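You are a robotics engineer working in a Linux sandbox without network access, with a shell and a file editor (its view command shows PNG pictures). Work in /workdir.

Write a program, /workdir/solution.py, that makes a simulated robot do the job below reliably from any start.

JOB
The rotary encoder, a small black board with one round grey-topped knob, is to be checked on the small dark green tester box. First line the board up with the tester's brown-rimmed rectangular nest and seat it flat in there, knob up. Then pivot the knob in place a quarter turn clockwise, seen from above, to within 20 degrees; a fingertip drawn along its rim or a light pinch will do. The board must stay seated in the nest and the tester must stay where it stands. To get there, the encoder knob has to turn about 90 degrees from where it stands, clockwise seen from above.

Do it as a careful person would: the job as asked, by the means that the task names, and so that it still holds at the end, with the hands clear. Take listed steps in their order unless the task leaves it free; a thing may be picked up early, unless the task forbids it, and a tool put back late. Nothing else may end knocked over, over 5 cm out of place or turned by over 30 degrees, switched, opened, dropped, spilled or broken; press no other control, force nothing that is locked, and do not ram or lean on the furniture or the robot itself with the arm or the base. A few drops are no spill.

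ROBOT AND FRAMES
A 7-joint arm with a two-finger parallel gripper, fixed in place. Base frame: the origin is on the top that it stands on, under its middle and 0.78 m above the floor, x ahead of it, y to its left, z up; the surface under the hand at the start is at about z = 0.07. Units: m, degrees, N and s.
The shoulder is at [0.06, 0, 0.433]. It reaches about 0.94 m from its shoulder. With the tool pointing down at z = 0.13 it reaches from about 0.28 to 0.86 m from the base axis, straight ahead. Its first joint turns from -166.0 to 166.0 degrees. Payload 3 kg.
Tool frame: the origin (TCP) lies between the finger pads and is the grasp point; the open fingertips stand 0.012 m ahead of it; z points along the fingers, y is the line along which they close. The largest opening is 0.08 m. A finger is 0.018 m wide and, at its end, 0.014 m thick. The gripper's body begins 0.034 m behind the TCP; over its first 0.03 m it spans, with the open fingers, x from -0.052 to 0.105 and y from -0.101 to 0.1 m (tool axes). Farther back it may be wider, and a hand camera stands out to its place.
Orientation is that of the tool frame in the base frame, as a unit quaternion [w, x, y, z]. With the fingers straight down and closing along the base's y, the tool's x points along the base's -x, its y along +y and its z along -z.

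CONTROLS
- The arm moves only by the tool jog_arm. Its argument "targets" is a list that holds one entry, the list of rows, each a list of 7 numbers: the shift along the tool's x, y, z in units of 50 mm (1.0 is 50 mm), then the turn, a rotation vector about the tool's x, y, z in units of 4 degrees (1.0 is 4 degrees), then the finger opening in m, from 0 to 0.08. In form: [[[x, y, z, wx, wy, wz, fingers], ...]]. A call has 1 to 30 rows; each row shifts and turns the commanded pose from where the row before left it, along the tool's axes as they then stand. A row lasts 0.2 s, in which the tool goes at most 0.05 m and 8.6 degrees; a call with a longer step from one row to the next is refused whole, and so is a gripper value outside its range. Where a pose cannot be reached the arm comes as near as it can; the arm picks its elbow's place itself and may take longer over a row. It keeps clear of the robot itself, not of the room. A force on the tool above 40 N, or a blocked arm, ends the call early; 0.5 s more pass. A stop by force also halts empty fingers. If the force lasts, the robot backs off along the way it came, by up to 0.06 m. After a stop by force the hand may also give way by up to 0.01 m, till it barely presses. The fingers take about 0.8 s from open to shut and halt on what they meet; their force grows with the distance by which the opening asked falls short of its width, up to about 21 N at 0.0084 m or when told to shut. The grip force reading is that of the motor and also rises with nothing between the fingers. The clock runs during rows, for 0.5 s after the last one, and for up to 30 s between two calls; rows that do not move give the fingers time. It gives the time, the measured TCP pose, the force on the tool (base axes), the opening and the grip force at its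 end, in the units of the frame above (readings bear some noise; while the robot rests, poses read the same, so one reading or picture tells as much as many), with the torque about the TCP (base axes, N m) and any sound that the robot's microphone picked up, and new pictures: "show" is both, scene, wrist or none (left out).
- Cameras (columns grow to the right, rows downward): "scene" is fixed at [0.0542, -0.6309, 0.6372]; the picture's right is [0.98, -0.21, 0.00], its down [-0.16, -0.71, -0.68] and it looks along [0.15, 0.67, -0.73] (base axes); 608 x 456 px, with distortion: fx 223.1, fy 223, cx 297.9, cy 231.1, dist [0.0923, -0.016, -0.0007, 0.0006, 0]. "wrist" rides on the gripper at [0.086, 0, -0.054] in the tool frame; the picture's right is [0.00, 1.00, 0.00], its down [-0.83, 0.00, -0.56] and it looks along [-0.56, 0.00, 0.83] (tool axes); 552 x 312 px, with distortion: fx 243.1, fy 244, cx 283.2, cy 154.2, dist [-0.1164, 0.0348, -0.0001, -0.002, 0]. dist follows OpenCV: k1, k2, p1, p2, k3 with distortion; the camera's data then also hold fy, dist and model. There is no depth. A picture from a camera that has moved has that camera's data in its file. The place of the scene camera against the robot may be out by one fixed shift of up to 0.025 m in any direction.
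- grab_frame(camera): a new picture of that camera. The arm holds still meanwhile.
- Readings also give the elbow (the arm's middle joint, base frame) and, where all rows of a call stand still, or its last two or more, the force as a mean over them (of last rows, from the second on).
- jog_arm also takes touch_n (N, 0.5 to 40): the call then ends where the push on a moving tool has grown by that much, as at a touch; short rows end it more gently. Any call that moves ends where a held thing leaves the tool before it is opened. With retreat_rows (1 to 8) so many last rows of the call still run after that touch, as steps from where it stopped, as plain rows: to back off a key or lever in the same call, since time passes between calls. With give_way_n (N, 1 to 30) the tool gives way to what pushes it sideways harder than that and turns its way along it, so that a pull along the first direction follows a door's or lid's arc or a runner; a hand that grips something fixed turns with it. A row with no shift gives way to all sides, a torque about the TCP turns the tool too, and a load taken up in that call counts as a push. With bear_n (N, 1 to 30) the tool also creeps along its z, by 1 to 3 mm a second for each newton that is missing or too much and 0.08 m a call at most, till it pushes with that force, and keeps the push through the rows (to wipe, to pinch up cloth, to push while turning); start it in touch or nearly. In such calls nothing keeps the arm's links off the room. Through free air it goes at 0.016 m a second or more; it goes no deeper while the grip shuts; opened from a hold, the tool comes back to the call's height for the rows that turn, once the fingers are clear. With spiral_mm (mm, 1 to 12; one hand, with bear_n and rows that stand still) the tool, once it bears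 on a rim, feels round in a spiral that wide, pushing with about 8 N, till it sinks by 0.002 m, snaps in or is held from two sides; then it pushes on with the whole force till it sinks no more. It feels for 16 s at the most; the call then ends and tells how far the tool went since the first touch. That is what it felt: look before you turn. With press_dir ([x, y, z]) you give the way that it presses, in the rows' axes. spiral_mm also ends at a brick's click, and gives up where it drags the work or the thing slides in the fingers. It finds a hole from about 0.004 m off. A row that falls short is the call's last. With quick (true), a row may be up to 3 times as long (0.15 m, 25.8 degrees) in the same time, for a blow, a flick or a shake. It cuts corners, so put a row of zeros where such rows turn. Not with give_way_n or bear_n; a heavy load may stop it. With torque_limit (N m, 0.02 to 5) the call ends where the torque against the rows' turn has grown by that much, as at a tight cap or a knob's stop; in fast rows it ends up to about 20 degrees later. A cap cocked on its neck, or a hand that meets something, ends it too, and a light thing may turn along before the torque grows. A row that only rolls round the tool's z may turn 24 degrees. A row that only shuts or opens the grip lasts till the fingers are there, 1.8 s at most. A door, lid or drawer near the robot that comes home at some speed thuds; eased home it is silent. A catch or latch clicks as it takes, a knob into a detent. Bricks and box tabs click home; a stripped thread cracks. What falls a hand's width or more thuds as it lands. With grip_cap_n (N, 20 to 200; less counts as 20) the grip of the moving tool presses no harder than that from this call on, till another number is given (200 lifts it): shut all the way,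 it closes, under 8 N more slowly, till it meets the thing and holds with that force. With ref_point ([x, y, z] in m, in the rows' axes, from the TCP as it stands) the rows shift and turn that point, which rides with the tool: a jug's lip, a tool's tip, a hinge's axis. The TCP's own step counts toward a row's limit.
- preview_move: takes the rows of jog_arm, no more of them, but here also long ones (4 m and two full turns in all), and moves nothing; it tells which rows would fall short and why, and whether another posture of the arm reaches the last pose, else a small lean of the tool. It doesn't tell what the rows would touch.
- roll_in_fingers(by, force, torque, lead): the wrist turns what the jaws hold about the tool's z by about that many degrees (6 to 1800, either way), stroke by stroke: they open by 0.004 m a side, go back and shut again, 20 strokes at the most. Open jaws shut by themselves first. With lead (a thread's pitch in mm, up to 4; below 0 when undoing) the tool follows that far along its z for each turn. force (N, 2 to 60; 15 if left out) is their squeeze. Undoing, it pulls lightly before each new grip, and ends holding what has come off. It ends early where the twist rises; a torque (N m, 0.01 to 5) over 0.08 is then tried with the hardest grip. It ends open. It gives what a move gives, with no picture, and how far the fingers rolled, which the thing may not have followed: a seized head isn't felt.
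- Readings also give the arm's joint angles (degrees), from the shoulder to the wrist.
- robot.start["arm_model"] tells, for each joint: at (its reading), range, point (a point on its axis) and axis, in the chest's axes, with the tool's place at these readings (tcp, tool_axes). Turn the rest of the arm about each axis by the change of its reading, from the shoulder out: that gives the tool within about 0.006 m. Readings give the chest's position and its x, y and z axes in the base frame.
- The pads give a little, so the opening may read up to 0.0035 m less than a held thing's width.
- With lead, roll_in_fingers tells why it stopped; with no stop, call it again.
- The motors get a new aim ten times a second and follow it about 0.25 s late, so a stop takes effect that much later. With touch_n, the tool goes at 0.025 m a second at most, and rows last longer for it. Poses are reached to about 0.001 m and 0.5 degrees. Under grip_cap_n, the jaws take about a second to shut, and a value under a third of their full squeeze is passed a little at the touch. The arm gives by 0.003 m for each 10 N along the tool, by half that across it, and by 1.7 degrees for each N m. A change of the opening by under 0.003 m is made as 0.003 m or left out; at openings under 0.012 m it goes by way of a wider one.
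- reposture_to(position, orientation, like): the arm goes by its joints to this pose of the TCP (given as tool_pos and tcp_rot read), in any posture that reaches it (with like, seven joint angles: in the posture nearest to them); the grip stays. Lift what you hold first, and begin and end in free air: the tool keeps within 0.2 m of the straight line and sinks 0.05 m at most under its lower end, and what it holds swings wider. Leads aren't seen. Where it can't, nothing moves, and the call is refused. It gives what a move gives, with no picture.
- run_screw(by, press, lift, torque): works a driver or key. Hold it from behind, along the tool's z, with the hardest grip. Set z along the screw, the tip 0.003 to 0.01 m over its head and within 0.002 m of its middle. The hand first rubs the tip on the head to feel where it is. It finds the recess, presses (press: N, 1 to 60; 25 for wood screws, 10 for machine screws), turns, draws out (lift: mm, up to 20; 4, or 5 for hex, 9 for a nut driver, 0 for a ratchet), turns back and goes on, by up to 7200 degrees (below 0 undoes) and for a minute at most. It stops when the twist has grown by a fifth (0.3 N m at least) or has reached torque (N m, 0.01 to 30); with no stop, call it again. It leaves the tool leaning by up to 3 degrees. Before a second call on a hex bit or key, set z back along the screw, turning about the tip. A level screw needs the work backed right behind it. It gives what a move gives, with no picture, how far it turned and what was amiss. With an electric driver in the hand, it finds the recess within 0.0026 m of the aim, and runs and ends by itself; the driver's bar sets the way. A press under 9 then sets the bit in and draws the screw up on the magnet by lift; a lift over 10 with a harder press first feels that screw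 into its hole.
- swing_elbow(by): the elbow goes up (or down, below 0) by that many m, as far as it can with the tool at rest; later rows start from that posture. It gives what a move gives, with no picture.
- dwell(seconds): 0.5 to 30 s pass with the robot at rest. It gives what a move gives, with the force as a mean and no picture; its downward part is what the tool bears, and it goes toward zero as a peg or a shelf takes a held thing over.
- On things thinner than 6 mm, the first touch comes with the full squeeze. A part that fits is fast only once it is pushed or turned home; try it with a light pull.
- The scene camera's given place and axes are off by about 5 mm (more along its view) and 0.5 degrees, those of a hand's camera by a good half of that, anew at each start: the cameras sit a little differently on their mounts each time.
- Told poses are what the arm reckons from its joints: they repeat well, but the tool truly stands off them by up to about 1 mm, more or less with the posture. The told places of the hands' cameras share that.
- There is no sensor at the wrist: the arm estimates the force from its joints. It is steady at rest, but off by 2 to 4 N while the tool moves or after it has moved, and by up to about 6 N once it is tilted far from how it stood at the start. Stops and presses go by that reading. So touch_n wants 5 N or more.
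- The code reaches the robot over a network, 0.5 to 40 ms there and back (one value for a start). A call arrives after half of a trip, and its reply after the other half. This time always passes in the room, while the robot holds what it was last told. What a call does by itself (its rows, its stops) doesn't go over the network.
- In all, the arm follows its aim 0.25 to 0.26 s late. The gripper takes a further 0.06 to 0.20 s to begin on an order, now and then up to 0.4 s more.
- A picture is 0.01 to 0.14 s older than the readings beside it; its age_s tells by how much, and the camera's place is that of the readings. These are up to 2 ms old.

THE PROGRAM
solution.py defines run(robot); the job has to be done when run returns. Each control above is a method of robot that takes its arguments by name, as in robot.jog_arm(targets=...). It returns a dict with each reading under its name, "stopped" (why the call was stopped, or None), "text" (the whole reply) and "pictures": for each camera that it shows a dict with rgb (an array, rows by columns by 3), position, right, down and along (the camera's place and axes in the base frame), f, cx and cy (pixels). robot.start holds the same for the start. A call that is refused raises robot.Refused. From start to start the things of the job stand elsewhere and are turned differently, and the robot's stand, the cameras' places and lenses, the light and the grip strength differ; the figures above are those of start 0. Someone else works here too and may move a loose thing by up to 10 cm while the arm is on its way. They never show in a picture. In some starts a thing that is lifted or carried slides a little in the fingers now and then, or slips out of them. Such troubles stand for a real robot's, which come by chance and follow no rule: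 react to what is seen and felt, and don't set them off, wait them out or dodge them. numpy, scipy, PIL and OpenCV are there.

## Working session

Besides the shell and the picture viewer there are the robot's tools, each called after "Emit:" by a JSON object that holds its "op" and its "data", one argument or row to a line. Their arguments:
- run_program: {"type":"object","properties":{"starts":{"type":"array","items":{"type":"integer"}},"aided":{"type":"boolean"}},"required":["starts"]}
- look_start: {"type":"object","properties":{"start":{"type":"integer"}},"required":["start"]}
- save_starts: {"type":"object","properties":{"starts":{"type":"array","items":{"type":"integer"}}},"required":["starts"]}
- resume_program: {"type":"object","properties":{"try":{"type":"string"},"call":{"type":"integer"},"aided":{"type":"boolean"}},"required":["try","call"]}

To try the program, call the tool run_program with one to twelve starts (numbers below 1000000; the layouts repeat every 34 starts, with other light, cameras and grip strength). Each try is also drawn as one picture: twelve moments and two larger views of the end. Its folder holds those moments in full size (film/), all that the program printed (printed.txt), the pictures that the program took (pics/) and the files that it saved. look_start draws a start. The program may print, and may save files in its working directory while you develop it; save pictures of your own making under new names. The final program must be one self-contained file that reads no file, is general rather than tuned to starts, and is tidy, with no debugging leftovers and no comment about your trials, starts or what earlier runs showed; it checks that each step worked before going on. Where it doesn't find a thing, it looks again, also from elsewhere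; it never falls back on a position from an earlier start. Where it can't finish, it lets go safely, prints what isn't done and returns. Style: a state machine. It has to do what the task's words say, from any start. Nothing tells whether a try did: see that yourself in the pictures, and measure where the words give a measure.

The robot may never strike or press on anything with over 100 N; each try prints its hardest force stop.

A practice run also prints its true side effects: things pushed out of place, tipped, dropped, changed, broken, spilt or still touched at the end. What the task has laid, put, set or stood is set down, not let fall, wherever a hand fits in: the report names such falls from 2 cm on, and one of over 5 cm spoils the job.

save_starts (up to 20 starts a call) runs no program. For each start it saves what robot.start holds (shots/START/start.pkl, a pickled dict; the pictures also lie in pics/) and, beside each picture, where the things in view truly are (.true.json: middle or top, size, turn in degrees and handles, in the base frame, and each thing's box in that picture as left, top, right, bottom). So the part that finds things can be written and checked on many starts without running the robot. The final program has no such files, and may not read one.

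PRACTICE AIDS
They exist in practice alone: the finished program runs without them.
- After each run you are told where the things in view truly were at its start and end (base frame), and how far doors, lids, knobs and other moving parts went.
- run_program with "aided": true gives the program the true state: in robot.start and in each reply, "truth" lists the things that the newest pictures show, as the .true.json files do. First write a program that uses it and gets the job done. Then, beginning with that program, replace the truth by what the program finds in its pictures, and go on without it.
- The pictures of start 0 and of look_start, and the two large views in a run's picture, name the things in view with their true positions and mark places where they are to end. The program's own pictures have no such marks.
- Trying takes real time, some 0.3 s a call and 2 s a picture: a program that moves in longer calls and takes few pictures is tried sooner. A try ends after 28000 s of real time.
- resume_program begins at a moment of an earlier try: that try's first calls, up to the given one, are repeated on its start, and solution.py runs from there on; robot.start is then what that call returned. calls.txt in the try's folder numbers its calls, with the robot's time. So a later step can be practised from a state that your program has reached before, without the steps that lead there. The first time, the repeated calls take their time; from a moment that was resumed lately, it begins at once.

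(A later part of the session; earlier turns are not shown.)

View /workdir/view/m1.png

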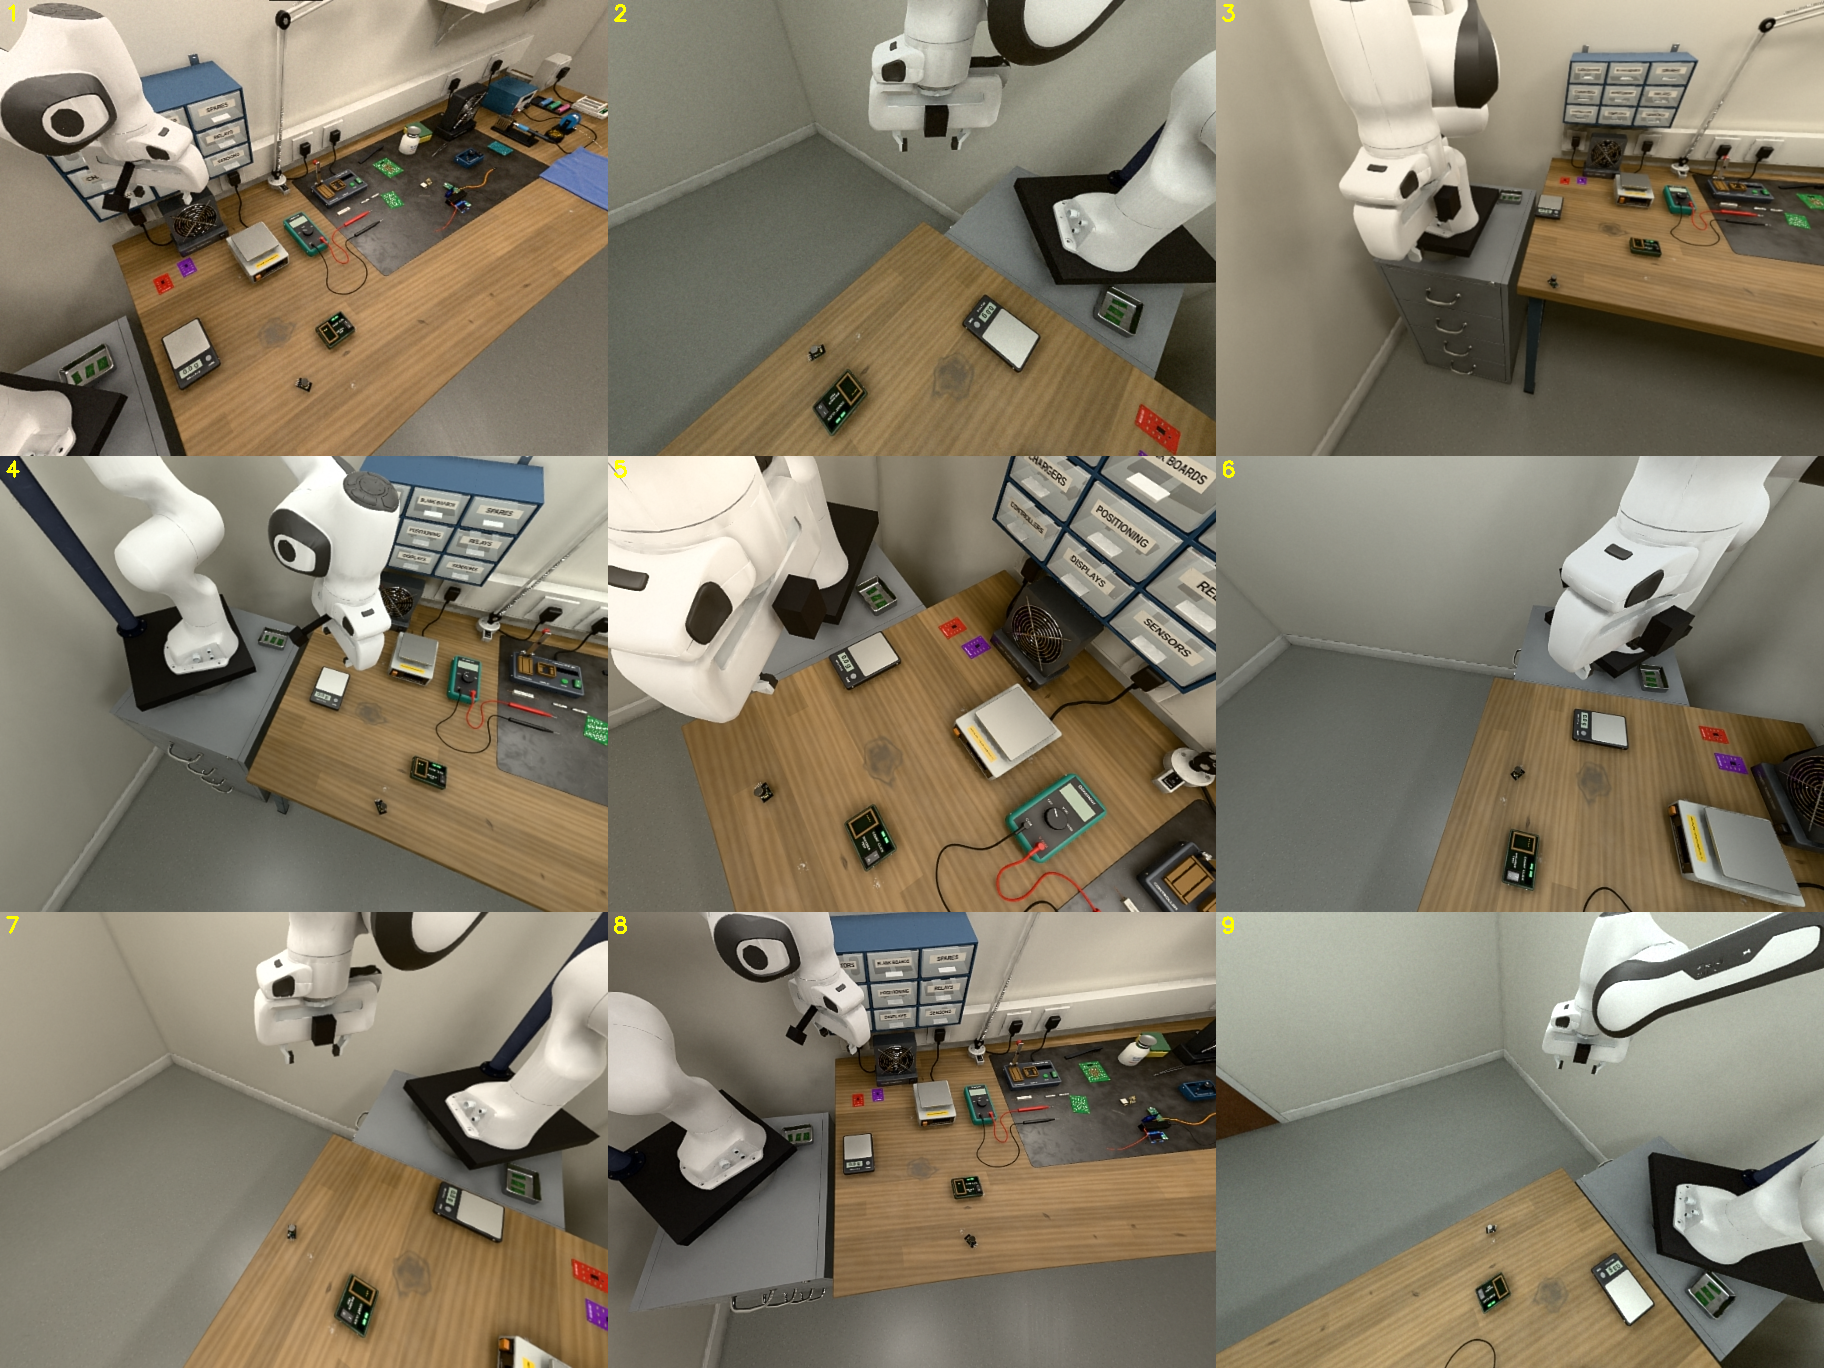

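View /workdir/view/m2.png

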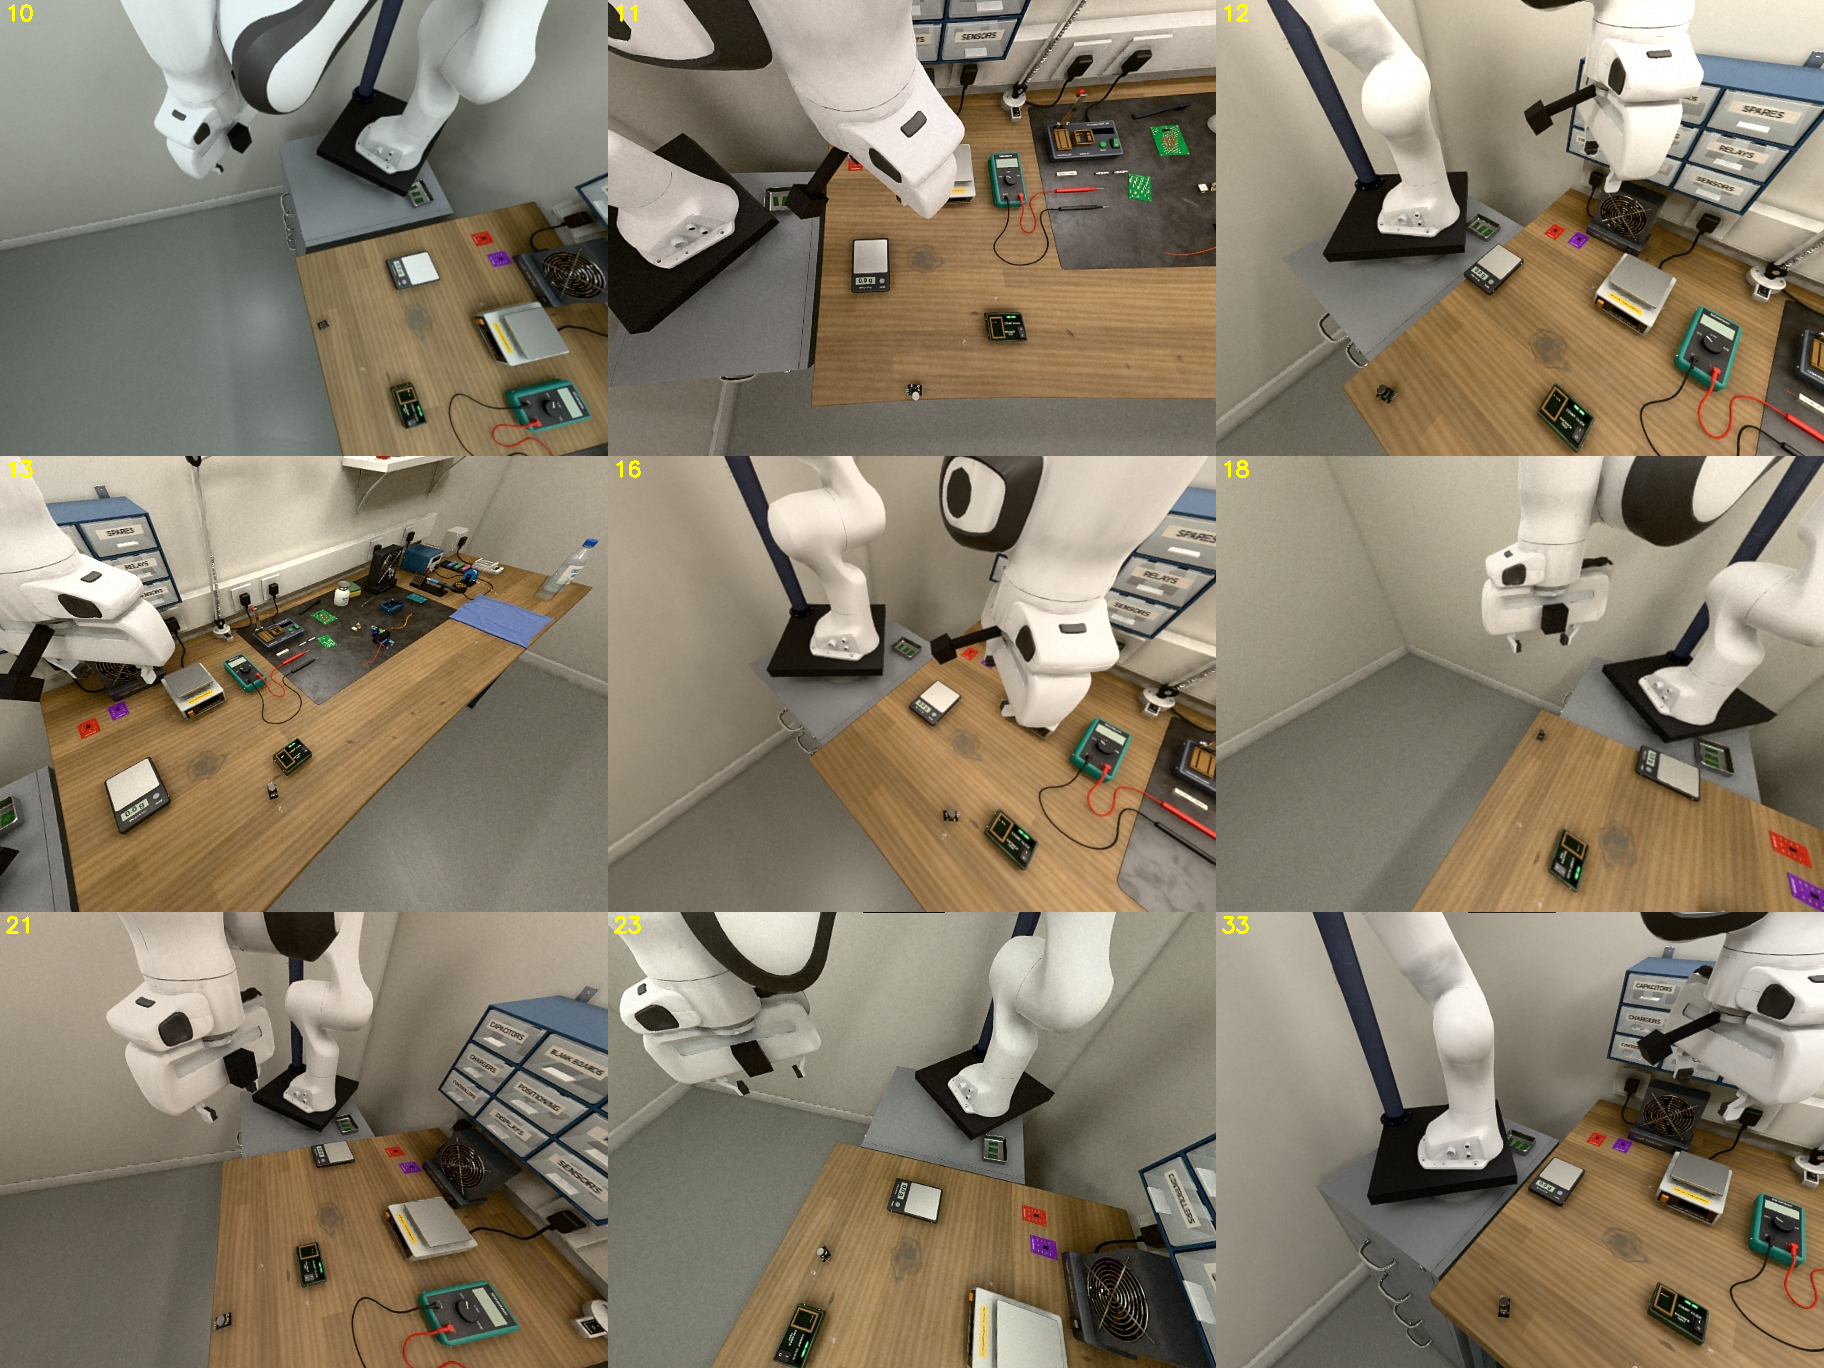

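```bash
cd /workdir; cat > lib0.py <<'E'
import numpy as np, pickle, math
from scipy.spatial.transform import Rotation as Rot
def Rq(q): return Rot.from_quat([q[1],q[2],q[3],q[0]]).as_matrix()
def down(yaw,pitch=0):
    c,s=math.cos(math.radians(yaw)),math.sin(math.radians(yaw))
    R=np.array([[-c,-s,0],[-s,c,0],[0,0,-1.]]).T
    return R@Rot.from_euler('y',pitch,degrees=True).as_matrix()
class Arm:
    def __init__(s,robot):
        s.r=robot; s.last=robot.start; s.open=0.08; s.log=[]
    @property
    def p(s): return np.array(s.last['tool_pos'])
    @property
    def R(s): return Rq(s.last['tcp_rot'])
    def rows(s,p,R,step=0.04,turn=7.0):
        p0,R0=s.p,s.R
        rv=Rot.from_matrix(R0.T@R).as_rotvec()
        n=max(1,int(math.ceil(max(np.linalg.norm(p-p0)/step,np.degrees(np.linalg.norm(rv))/turn))))
        out=[]
        for i in range(n):
            Ri=R0@Rot.from_rotvec(rv*i/n).as_matrix()
            out.append([*(Ri.T@(p-p0)/n/0.05),*(np.degrees(rv)/n/4),s.open])
        return [[float(v) for v in r] for r in out]
    def go(s,p,R=None,step=0.04,turn=7.0,**kw):
        R=s.R if R is None else R
        rows=s.rows(np.array(p,float),R,step,turn)
        for k in range(0,len(rows),30):
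            s.last=s.r.jog_arm(targets=[rows[k:k+30]],**kw)
            if s.last['stopped']: print('STOP',s.last['stopped']); break
        return s.last
    def grip(s,w,n=1,**kw):
        s.open=w
        s.last=s.r.jog_arm(targets=[[[0,0,0,0,0,0,w]]*n],**kw); return s.last
    def snap(s,tag,cam='wrist'):
        r=s.r.grab_frame(camera=cam)
        s.log.append(dict(tag=tag,pic=r['pictures'][cam],p=s.p,R=s.R,truth=r.get('truth'),last={k:v for k,v in s.last.items() if k not in('pictures','truth')}))
        return r
    def save(s): pickle.dump(s.log,open('log.pkl','wb'))
def things(r):
    t=r['truth']
    if isinstance(t,dict): t=t.get('things',t)
    return {x['name']:x for x in t}
E
cat lib0.py > solution.py; cat >> solution.py <<'E'
def run(robot):
    print(type(robot.start['truth']))
    T=things(robot.start); a=Arm(robot)
    e=np.array(T['rotary encoder']['centre']); n=np.array(T['encoder nest']['top'])
    ey=T['rotary encoder']['yaw']; ny=T['encoder nest']['yaw']
    def camview(tag,target,yaw,pitch,dist):
        R=down(yaw,pitch)
        al=R@np.array([-0.5628,0,0.8266])
        p=target-al*dist-R@np.array([0.086,0,-0.054])
        r=a.go(p,R); print(tag,p.round(4),r['text'])
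        r=a.snap(tag); 
    a.go([e[0],e[1],0.3],down(-45))
    camview('e_top',e,ey,34,0.2)
    camview('e_0',e,ey,0,0.14)
    camview('e_90',e,ey-90,0,0.14)
    camview('e_180',e,ey-170,0,0.14)
    camview('e_45',e,ey-45,0,0.14)
    a.go(a.p+[0,0,0.1])
    camview('n_top',n,ny,34,0.2)
    camview('n_0',n,ny,0,0.13)
    camview('n_90',n,ny-90,0,0.13)
    camview('n_m90',n,ny+90,0,0.13)
    print(a.snap('s','scene')['text'])
    a.save()
E
```

```text
(no output)
```

Emit:
{"op": "run_program", "data": {
  "starts": [0],
  "aided": true
}}

```text
start 0: the program ran to its end; ended at 27 s after 21 calls; force stops 0; side effects: parts drawer7 is still touched; picture: runs/003_start0/film.png
truly, at the start (base frame, m): rotary encoder middle [0.167, -0.462, 0.077], turned -14.0 degrees; encoder nest top [0.349, -0.462, 0.09], turned -45.0 degrees; encoder knob middle [0.166, -0.465, 0.093], turned to 0.0 degrees (shut 0.0, open 360.0); hot plate switch middle [0.456, -0.256, 0.097], turned to -12.0 degrees (shut -12.0, open 12.0); positioning module middle [0.576, -0.011, 0.36], turned -44.0 degrees; capacitor middle [0.523, 0.029, 0.437], turned -45.0 degrees; display module middle [0.616, -0.045, 0.293], turned -42.0 degrees; motion sensor board middle [0.667, -0.099, 0.297], turned -39.0 degrees; reflow hot plate middle [0.54, -0.231, 0.104], turned -45.0 degrees; display module middle [0.578, -0.006, 0.293], turned -46.0 degrees; positioning drawer middle [0.614, -0.008, 0.37], slid to 0.0 (shut 0.0, open 0.115); motion sensor board middle [0.702, -0.135, 0.297], turned -37.0 degrees; spares drawer middle [0.704, -0.098, 0.435], slid to 0.0 (shut 0.0, open 0.115); relays drawer middle [0.704, -0.098, 0.37], slid to 0.0 (shut 0.0, open 0.115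); displays drawer middle [0.614, -0.008, 0.304], slid to 0.0 (shut 0.0, open 0.115); capacitor middle [0.472, 0.08, 0.437], turned -44.0 degrees
truly, at the end (base frame, m): rotary encoder middle [0.167, -0.462, 0.077], turned -14.0 degrees; encoder nest top [0.349, -0.462, 0.09], turned -45.0 degrees; encoder knob middle [0.166, -0.465, 0.093], turned to 0.0 degrees (shut 0.0, open 360.0); encoder tester middle [0.364, -0.477, 0.083], turned -45.0 degrees; encoder tester switch middle [0.377, -0.504, 0.094], turned to 12.0 degrees (shut -12.0, open 12.0); probe lead middle [0.543, -0.483, 0.077]; hot plate switch middle [0.456, -0.256, 0.097], turned to -12.0 degrees (shut -12.0, open 12.0); probe lead middle [0.612, -0.456, 0.08]; reflow hot plate middle [0.54, -0.231, 0.104], turned -45.0 degrees; multimeter middle [0.634, -0.356, 0.093], turned -45.0 degrees; parts scale middle [0.255, -0.155, 0.08], turned -45.0 degrees; test probe middle [0.707, -0.544, 0.077], turned -45.0 degrees; test probe middle [0.743, -0.509, 0.077], turned -45.0 degrees; power resistor middle [0.758, -0.458, 0.077], turned -45.0 degrees; pasted circuit board middle [0.467, -0.042, 0.072], turned -45.0 degrees
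truly, parts that move: encoder knob turns from 0 (shut) to 360 (open) degrees: 0 at the start, 0 to 0 on the way, 0 at the end; hot plate switch turns from -12 (shut) to 12 (open) degrees: -12 at the start, -12 to -12 on the way, -12 at the end; positioning drawer slides from 0 (shut) to 115 (open) mm: 0 at the start, 0 to 0 on the way, 0 at the end; spares drawer slides from 0 (shut) to 115 (open) mm: 0 at the start, 0 to 0 on the way, 0 at the end; relays drawer slides from 0 (shut) to 115 (open) mm: 0 at the start, 0 to 0 on the way, 0 at the end; displays drawer slides from 0 (shut) to 115 (open) mm: 0 at the start, 0 to 0 on the way, 0 at the end; encoder tester switch turns from -12 (shut) to 12 (open) degrees: 12 at the start, 12 to 12 on the way, 12 at the end; meter dial turns from -60 (shut) to 60 (open) degrees: -60 at the start, -60 to -60 on the way, -60 at the end
llow a turn about the tool's z of: [180.0, -240.0]
chest position: [-0.0003, 0.0, 0.4328]
chest axes: [[1.0, 0.0, 0.0], [0.0, 1.0, 0.0], [0.0, 0.0, 1.0]]
n_top [ 0.3774 -0.4904  0.1971] time_s: 18.8
tool_pos: [0.3775, -0.4906, 0.1971]
tcp_rot: [-0.272, 0.363, 0.884, 0.113]
wrist_force: [-2.2, 0.3, 0.2]
ft_torque: [-0.14, -0.04, -0.3]
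gripper_width: 0.08
grip_force: 0.1
joint angles: [-28.6, 50.4, -34.6, 85.6, 17.3, 85.5, -22.6]
elbow: [0.2899, -0.1781, 0.5819]
joints allow a turn about the tool's z of: [160.0, -210.0]
chest position: [-0.0002, 0.0, 0.4328]
chest axes: [[1.0, 0.0001, 0.0], [-0.0001, 1.0, 0.0], [0.0, 0.0, 1.0]]
n_0 [ 0.3581 -0.4711  0.1435] time_s: 20.3
tool_pos: [0.3586, -0.4708, 0.1437]
tcp_rot: [0.0, 0.385, 0.923, -0.002]
wrist_force: [0.9, 0.0, 0.1]
ft_torque: [0.02, -0.06, -0.11]
gripper_width: 0.08
grip_force: 0.0
joint angles: [-24.4, 36.0, -30.7, 122.5, 36.0, 30.4, -36.8]
elbow: [0.264, -0.139, 0.6467]
joints allow a turn about the tool's z of: [170.0, -240.0]
chest position: [-0.0003, 0.0, 0.4328]
chest axes: [[1.0, 0.0, 0.0], [0.0, 1.0, 0.0], [0.0, 0.0, 1.0]]
n_90 [ 0.3399 -0.4711  0.1435] time_s: 23.5
tool_pos: [0.34, -0.4708, 0.143]
tcp_rot: [0.003, 0.924, 0.382, 0.003]
wrist_force: [1.0, -0.2, 0.8]
ft_torque: [0.08, -0.05, -0.14]
gripper_width: 0.08
grip_force: 0.0
joint angles: [-11.7, 42.2, -44.7, 122.6, 52.9, 36.6, 40.7]
elbow: [0.2988, -0.1092, 0.6281]
joints allow a turn about the tool's z of: [80.0, -320.0]
chest position: [-0.0003, 0.0, 0.4328]
chest axes: [[1.0, 0.0, 0.0], [0.0, 1.0, 0.0], [0.0, 0.0, 1.0]]
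STOP stopped in row 15: the arm was blocked (upper arm on something outside); the commanded pose is now the measured one
n_m90 [ 0.3581 -0.4529  0.1435] time_s: 27.0
tool_pos: [0.3469, -0.4621, 0.1428]
tcp_rot: [-0.001, 0.926, -0.378, -0.001]
wrist_force: [0.5, -0.2, -0.2]
ft_torque: [-0.04, 0.04, -0.35]
gripper_width: 0.08
grip_force: 0.0
joint angles: [12.5, 76.2, -73.0, 120.2, 85.9, 68.7, 119.6]
elbow: [0.382, -0.0088, 0.4849]
out of reach, approached as far as the arm can: row 14 (row 14: joint 7 at its end (1 is at the shoulder); short by 0.001 m and 7.0 degrees)
joints allow a turn about the tool's z of: [0.0, -330.0]
the upper arm leant on something, up to 45 N
chest position: [-0.0003, 0.0, 0.4328]
chest axes: [[1.0, 0.0001, 0.0], [-0.0001, 1.0, 0.0001], [0.0, -0.0001, 1.0]]
stops so far: 1
stopped in row 15: the arm was blocked (upper arm on something outside); the commanded pose is now the measured one
taken
```

```bash
cd /workdir; ls runs/003_start0 runs/003_start0/pics; cat runs/003_start0/calls.txt; head -80 runs/003_start0/printed.txt; cat > showlog.py <<'E'
import pickle,sys,cv2,numpy as np
L=pickle.load(open(sys.argv[1]+'/log.pkl','rb'))
ims=[]
for l in L:
    im=l['pic']['rgb'][:,:,::-1].copy()
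    if im.shape[0]!=312: continue
    cv2.putText(im,l['tag'],(5,20),0,0.6,(0,255,255),2); ims.append(im)
while len(ims)%3: ims.append(ims[0]*0)
cv2.imwrite('view/log.png',np.vstack([np.hstack(ims[k:k+3]) for k in range(0,len(ims),3)]))
E
python3 showlog.py runs/003_start0
```

```text
runs/003_start0:
calls.txt
film
film.png
log.pkl
pics
printed.txt
solution.py

runs/003_start0/pics:
000_scene.json
000_scene.png
000_wrist.json
000_wrist.png
003_wrist.json
003_wrist.png
006_wrist.json
006_wrist.png
008_wrist.json
008_wrist.png
011_wrist.json
011_wrist.png
013_wrist.json
013_wrist.png
017_wrist.json
017_wrist.png
019_wrist.json
019_wrist.png
022_wrist.json
022_wrist.png
024_wrist.json
024_wrist.png
025_scene.json
025_scene.png
1 2.1 s jog_arm
2 4.0 s jog_arm
3 4.1 s grab_frame
4 5.6 s jog_arm
5 5.6 s grab_frame
6 8.7 s jog_arm
7 8.7 s grab_frame
8 11.7 s jog_arm
9 11.7 s grab_frame
10 15.8 s jog_arm
11 15.8 s grab_frame
12 16.9 s jog_arm
13 18.8 s jog_arm
14 18.8 s grab_frame
15 20.3 s jog_arm
16 20.4 s grab_frame
17 23.5 s jog_arm
18 23.5 s grab_frame
19 27.0 s jog_arm
20 27.0 s grab_frame
21 27.0 s grab_frame
<class 'list'>
e_top [ 0.206  -0.4717  0.1841] time_s: 4.0
tool_pos: [0.2066, -0.4718, 0.1833]
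tcp_rot: [-0.292, 0.118, 0.948, 0.037]
wrist_force: [1.1, 1.3, 0.6]
ft_torque: [-0.21, 0.09, 0.03]
gripper_width: 0.08
grip_force: 0.0
joint angles: [-17.1, 38.6, -48.1, 122.6, 2.8, 53.4, -52.0]
elbow: [0.271, -0.1291, 0.6462]
joints allow a turn about the tool's z of: [210.0, -180.0]
chest position: [-0.0003, 0.0, 0.4328]
chest axes: [[1.0, 0.0, -0.0001], [0.0, 1.0, 0.0], [0.0001, 0.0, 1.0]]
e_0 [ 0.174  -0.4637  0.1387] time_s: 5.6
tool_pos: [0.1742, -0.464, 0.1396]
tcp_rot: [0.001, 0.119, 0.993, -0.004]
wrist_force: [0.1, 0.4, -0.1]
ft_torque: [-0.1, 0.01, -0.09]
gripper_width: 0.08
grip_force: 0.1
joint angles: [-47.4, 26.2, -23.7, 138.7, 31.9, 19.4, -85.6]
elbow: [0.1761, -0.175, 0.6831]
joints allow a turn about the tool's z of: [230.0, -190.0]
chest position: [-0.0003, 0.0, 0.4328]
chest axes: [[1.0, 0.0, 0.0], [0.0, 1.0, 0.0], [0.0, 0.0, 1.0]]
e_90 [ 0.1653 -0.469   0.1387] time_s: 8.7
tool_pos: [0.1643, -0.4686, 0.138]
tcp_rot: [-0.002, 0.792, 0.611, 0.003]
wrist_force: [1.1, 0.7, -0.4]
ft_torque: [0.05, -0.02, -0.13]
gripper_width: 0.08
grip_force: 0.1
joint angles: [-30.9, 32.9, -39.9, 135.6, 50.1, 27.4, -8.1]
elbow: [0.2261, -0.1611, 0.6641]
joints allow a turn about the tool's z of: [140.0, -280.0]
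chest position: [-0.0003, 0.0, 0.4328]
chest axes: [[1.0, 0.0, 0.0], [0.0, 1.0, 0.0], [0.0, 0.0, 1.0]]
e_180 [ 0.1598 -0.4615  0.1387] time_s: 11.7
tool_pos: [0.1601, -0.4615, 0.1388]
tcp_rot: [-0.001, 0.999, -0.032, 0.0]
wrist_force: [-0.3, -0.4, -0.3]
ft_torque: [0.16, -0.24, -0.23]
gripper_width: 0.08
grip_force: 0.0
joint angles: [-19.0, 39.4, -51.0, 135.6, 62.6, 33.8, 63.0]
elbow: [0.2669, -0.139, 0.6439]
joints allow a turn about the tool's z of: [60.0, -360.0]
chest position: [-0.0003, 0.0, 0.4328]
chest axes: [[1.0, 0.0, 0.0], [0.0, 1.0, 0.0], [0.0, 0.0, 1.0]]
e_45 [ 0.1707 -0.4682  0.1387] time_s: 15.8
tool_pos: [0.1715, -0.4682, 0.1395]
tcp_rot: [-0.002, 0.491, 0.871, -0.002]
wrist_force: [-0.3, -0.3, 0.0]
ft_torque: [0.1, -0.12, -0.18]
gripper_width: 0.08
grip_force: 0.1
joint angles: [-37.9, 29.4, -32.6, 136.7, 41.2, 23.3, -47.1]
elbow: [0.2031, -0.1682, 0.6739]
joints allow a turn about the tool's z of: [180.0, -240.0]
chest position: [-0.0003, 0.0, 0.4328]
chest axes: [[1.0, 0.0, 0.0], [0.0, 1.0, 0.0], [0.0, 0.0, 1.0]]
n_top [ 0.3774 -0.4904  0.1971] time_s: 18.8
tool_pos: [0.3775, -0.4906, 0.1971]
tcp_rot: [-0.272, 0.363, 0.884, 0.113]
wrist_force: [-2.2, 0.3, 0.2]
ft_torque: [-0.14, -0.04, -0.3]
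gripper_width: 0.08
grip_force: 0.1
joint angles: [-28.6, 50.4, -34.6, 85.6, 17.3, 85.5, -22.6]
elbow: [0.2899, -0.1781, 0.5819]
joints allow a turn about the tool's z of: [160.0, -210.0]
chest position: [-0.0002, 0.0, 0.4328]
chest axes: [[1.0, 0.0001, 0.0], [-0.0001, 1.0, 0.0], [0.0, 0.0, 1.0]]
n_0 [ 0.3581 -0.4711  0.1435] time_s: 20.3
tool_pos: [0.3586, -0.4708, 0.1437]
tcp_rot: [0.0, 0.385, 0.923, -0.002]
wrist_force: [0.9, 0.0, 0.1]
ft_torque: [0.02, -0.06, -0.11]
gripper_width: 0.08
grip_force: 0.0
```

View /workdir/view/log.png

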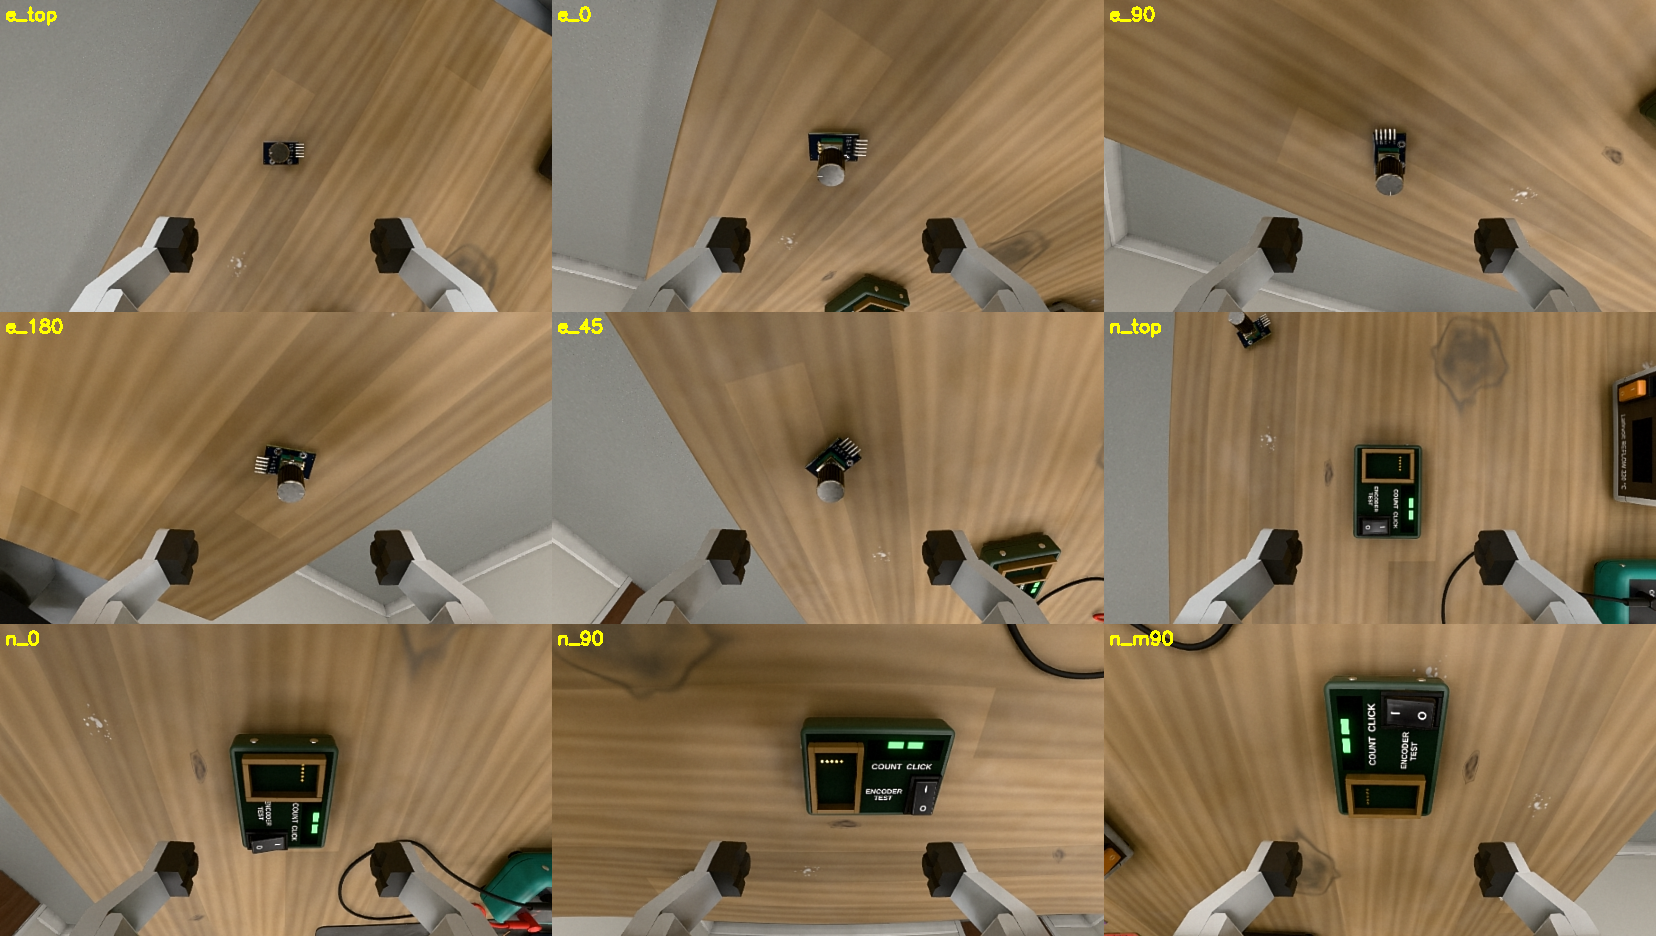

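View /workdir/runs/003_start0/film.png

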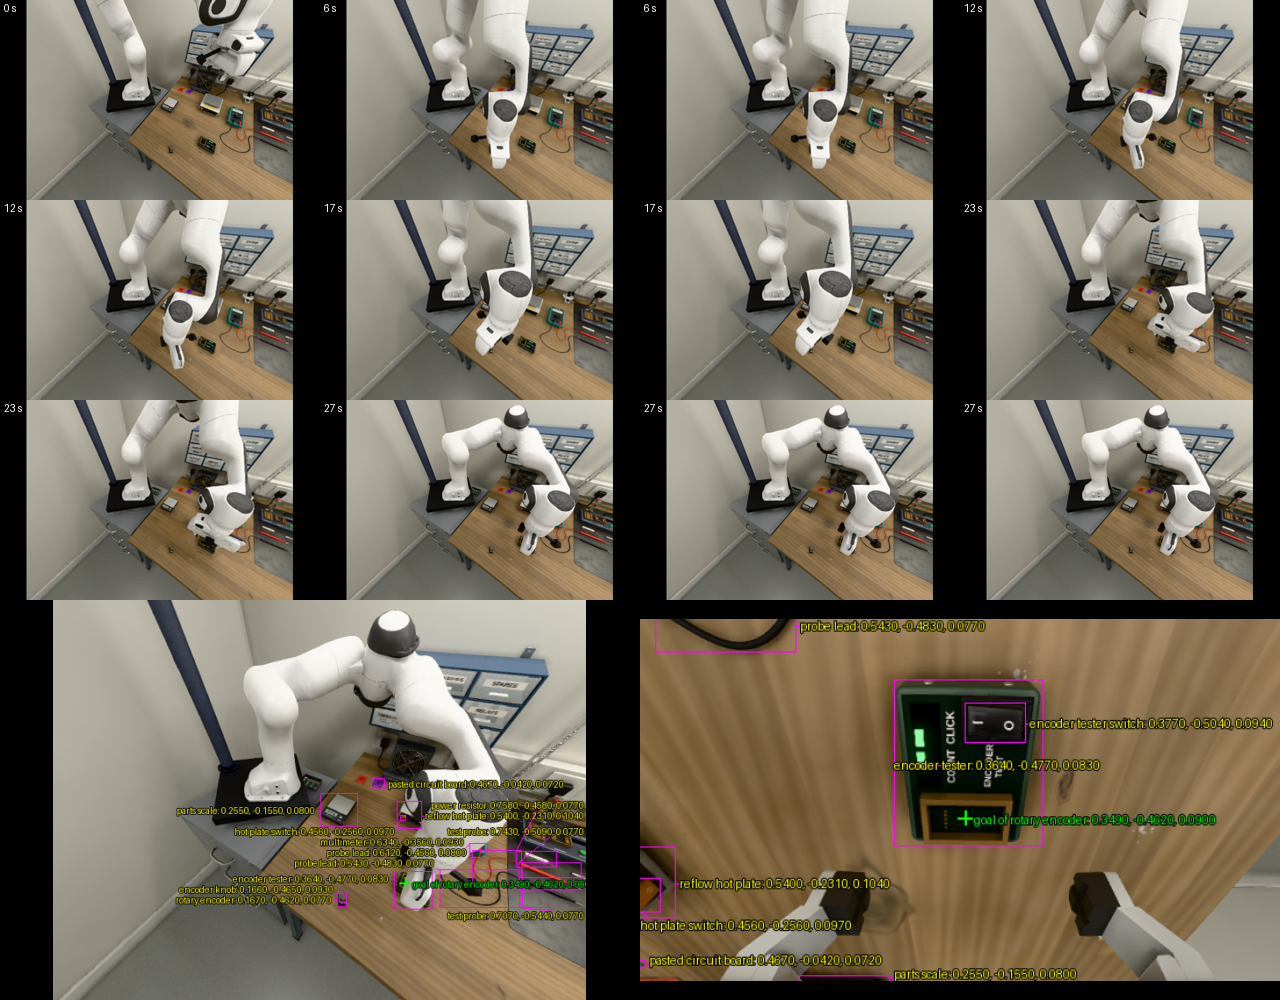

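```bash
cd /workdir; cat > zoom.py <<'E'
import pickle,sys,cv2,numpy as np
L=pickle.load(open(sys.argv[1]+'/log.pkl','rb'))
def crop(l,cx,cy,h,z):
    im=l['pic']['rgb'][:,:,::-1]
    c=cv2.getRectSubPix(np.ascontiguousarray(im),(2*h,2*h),(cx,cy))
    c=(255*(c/255.)**0.7).astype(np.uint8)
    return cv2.resize(c,(z,z),interpolation=cv2.INTER_CUBIC)
a=[crop(l,283,158,45,540) for l in L[:5]]+[crop(L[5],283,170,55,540)]+[crop(L[6],283,165,65,540),crop(L[7],320,150,85,540),crop(L[8],283,130,80,540)]
cv2.imwrite('view/z.png',np.vstack([np.hstack(a[k:k+3]) for k in (0,3,6)]))
for l in L:
    print(l['tag'],[t for t in l['truth'] if 'encoder' in t['name']])
print(L[0]['last'].keys())
E
python3 zoom.py runs/003_start0 | tail -4
```

```text
n_90 [{'name': 'rotary encoder', 'centre': [0.167, -0.462, 0.077], 'size': [0.019, 0.034, 0.015], 'yaw': -14.0, 'tilt': 0, 'foot_top_z': [0.07, 0.085]}, {'name': 'encoder nest', 'top': [0.349, -0.462, 0.09], 'size': [0.021, 0.037], 'yaw': -45.0}, {'name': 'encoder knob', 'centre': [0.166, -0.465, 0.093], 'handles': [[0.166, -0.465, 0.094]], 'moves': 'turns', 'axis': [0.0, 0.0, -1.0], 'pivot': [0.166, -0.465, 0.07], 'now': 0.0, 'shut_open': [0.0, 360.0]}, {'name': 'encoder tester', 'centre': [0.364, -0.477, 0.083], 'size': [0.08, 0.058, 0.026], 'yaw': -45.0, 'tilt': 0, 'foot_top_z': [0.07, 0.096]}, {'name': 'encoder tester switch', 'centre': [0.377, -0.504, 0.094], 'moves': 'turns', 'axis': [-0.71, 0.71, 0.0], 'pivot': [0.376, -0.505, 0.092], 'now': 12.0, 'shut_open': [-12.0, 12.0]}]
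n_m90 [{'name': 'rotary encoder', 'centre': [0.167, -0.462, 0.077], 'size': [0.019, 0.034, 0.015], 'yaw': -14.0, 'tilt': 0, 'foot_top_z': [0.07, 0.085]}, {'name': 'encoder nest', 'top': [0.349, -0.462, 0.09], 'size': [0.021, 0.037], 'yaw': -45.0}, {'name': 'encoder knob', 'centre': [0.166, -0.465, 0.093], 'handles': [[0.166, -0.465, 0.094]], 'moves': 'turns', 'axis': [0.0, 0.0, -1.0], 'pivot': [0.166, -0.465, 0.07], 'now': 0.0, 'shut_open': [0.0, 360.0]}, {'name': 'encoder tester', 'centre': [0.364, -0.477, 0.083], 'size': [0.08, 0.058, 0.026], 'yaw': -45.0, 'tilt': 0, 'foot_top_z': [0.07, 0.096]}, {'name': 'encoder tester switch', 'centre': [0.377, -0.504, 0.094], 'moves': 'turns', 'axis': [-0.71, 0.71, 0.0], 'pivot': [0.376, -0.505, 0.092], 'now': 12.0, 'shut_open': [-12.0, 12.0]}]
s [{'name': 'rotary encoder', 'centre': [0.167, -0.462, 0.077], 'size': [0.019, 0.034, 0.015], 'yaw': -14.0, 'tilt': 0, 'foot_top_z': [0.07, 0.085]}, {'name': 'encoder nest', 'top': [0.349, -0.462, 0.09], 'size': [0.021, 0.037], 'yaw': -45.0}, {'name': 'encoder knob', 'centre': [0.166, -0.465, 0.093], 'handles': [[0.166, -0.465, 0.094]], 'moves': 'turns', 'axis': [0.0, 0.0, -1.0], 'pivot': [0.166, -0.465, 0.07], 'now': 0.0, 'shut_open': [0.0, 360.0]}, {'name': 'encoder tester', 'centre': [0.364, -0.477, 0.083], 'size': [0.08, 0.058, 0.026], 'yaw': -45.0, 'tilt': 0, 'foot_top_z': [0.07, 0.096]}, {'name': 'encoder tester switch', 'centre': [0.377, -0.504, 0.094], 'moves': 'turns', 'axis': [-0.71, 0.71, 0.0], 'pivot': [0.376, -0.505, 0.092], 'now': 12.0, 'shut_open': [-12.0, 12.0]}]
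dict_keys(['stopped', 'text', 'time_s', 'tool_pos', 'tcp_rot', 'wrist_force', 'ft_torque', 'gripper_width', 'grip_force', 'joint angles', 'elbow', "joints allow a turn about the tool's z of", 'chest position', 'chest axes'])
```

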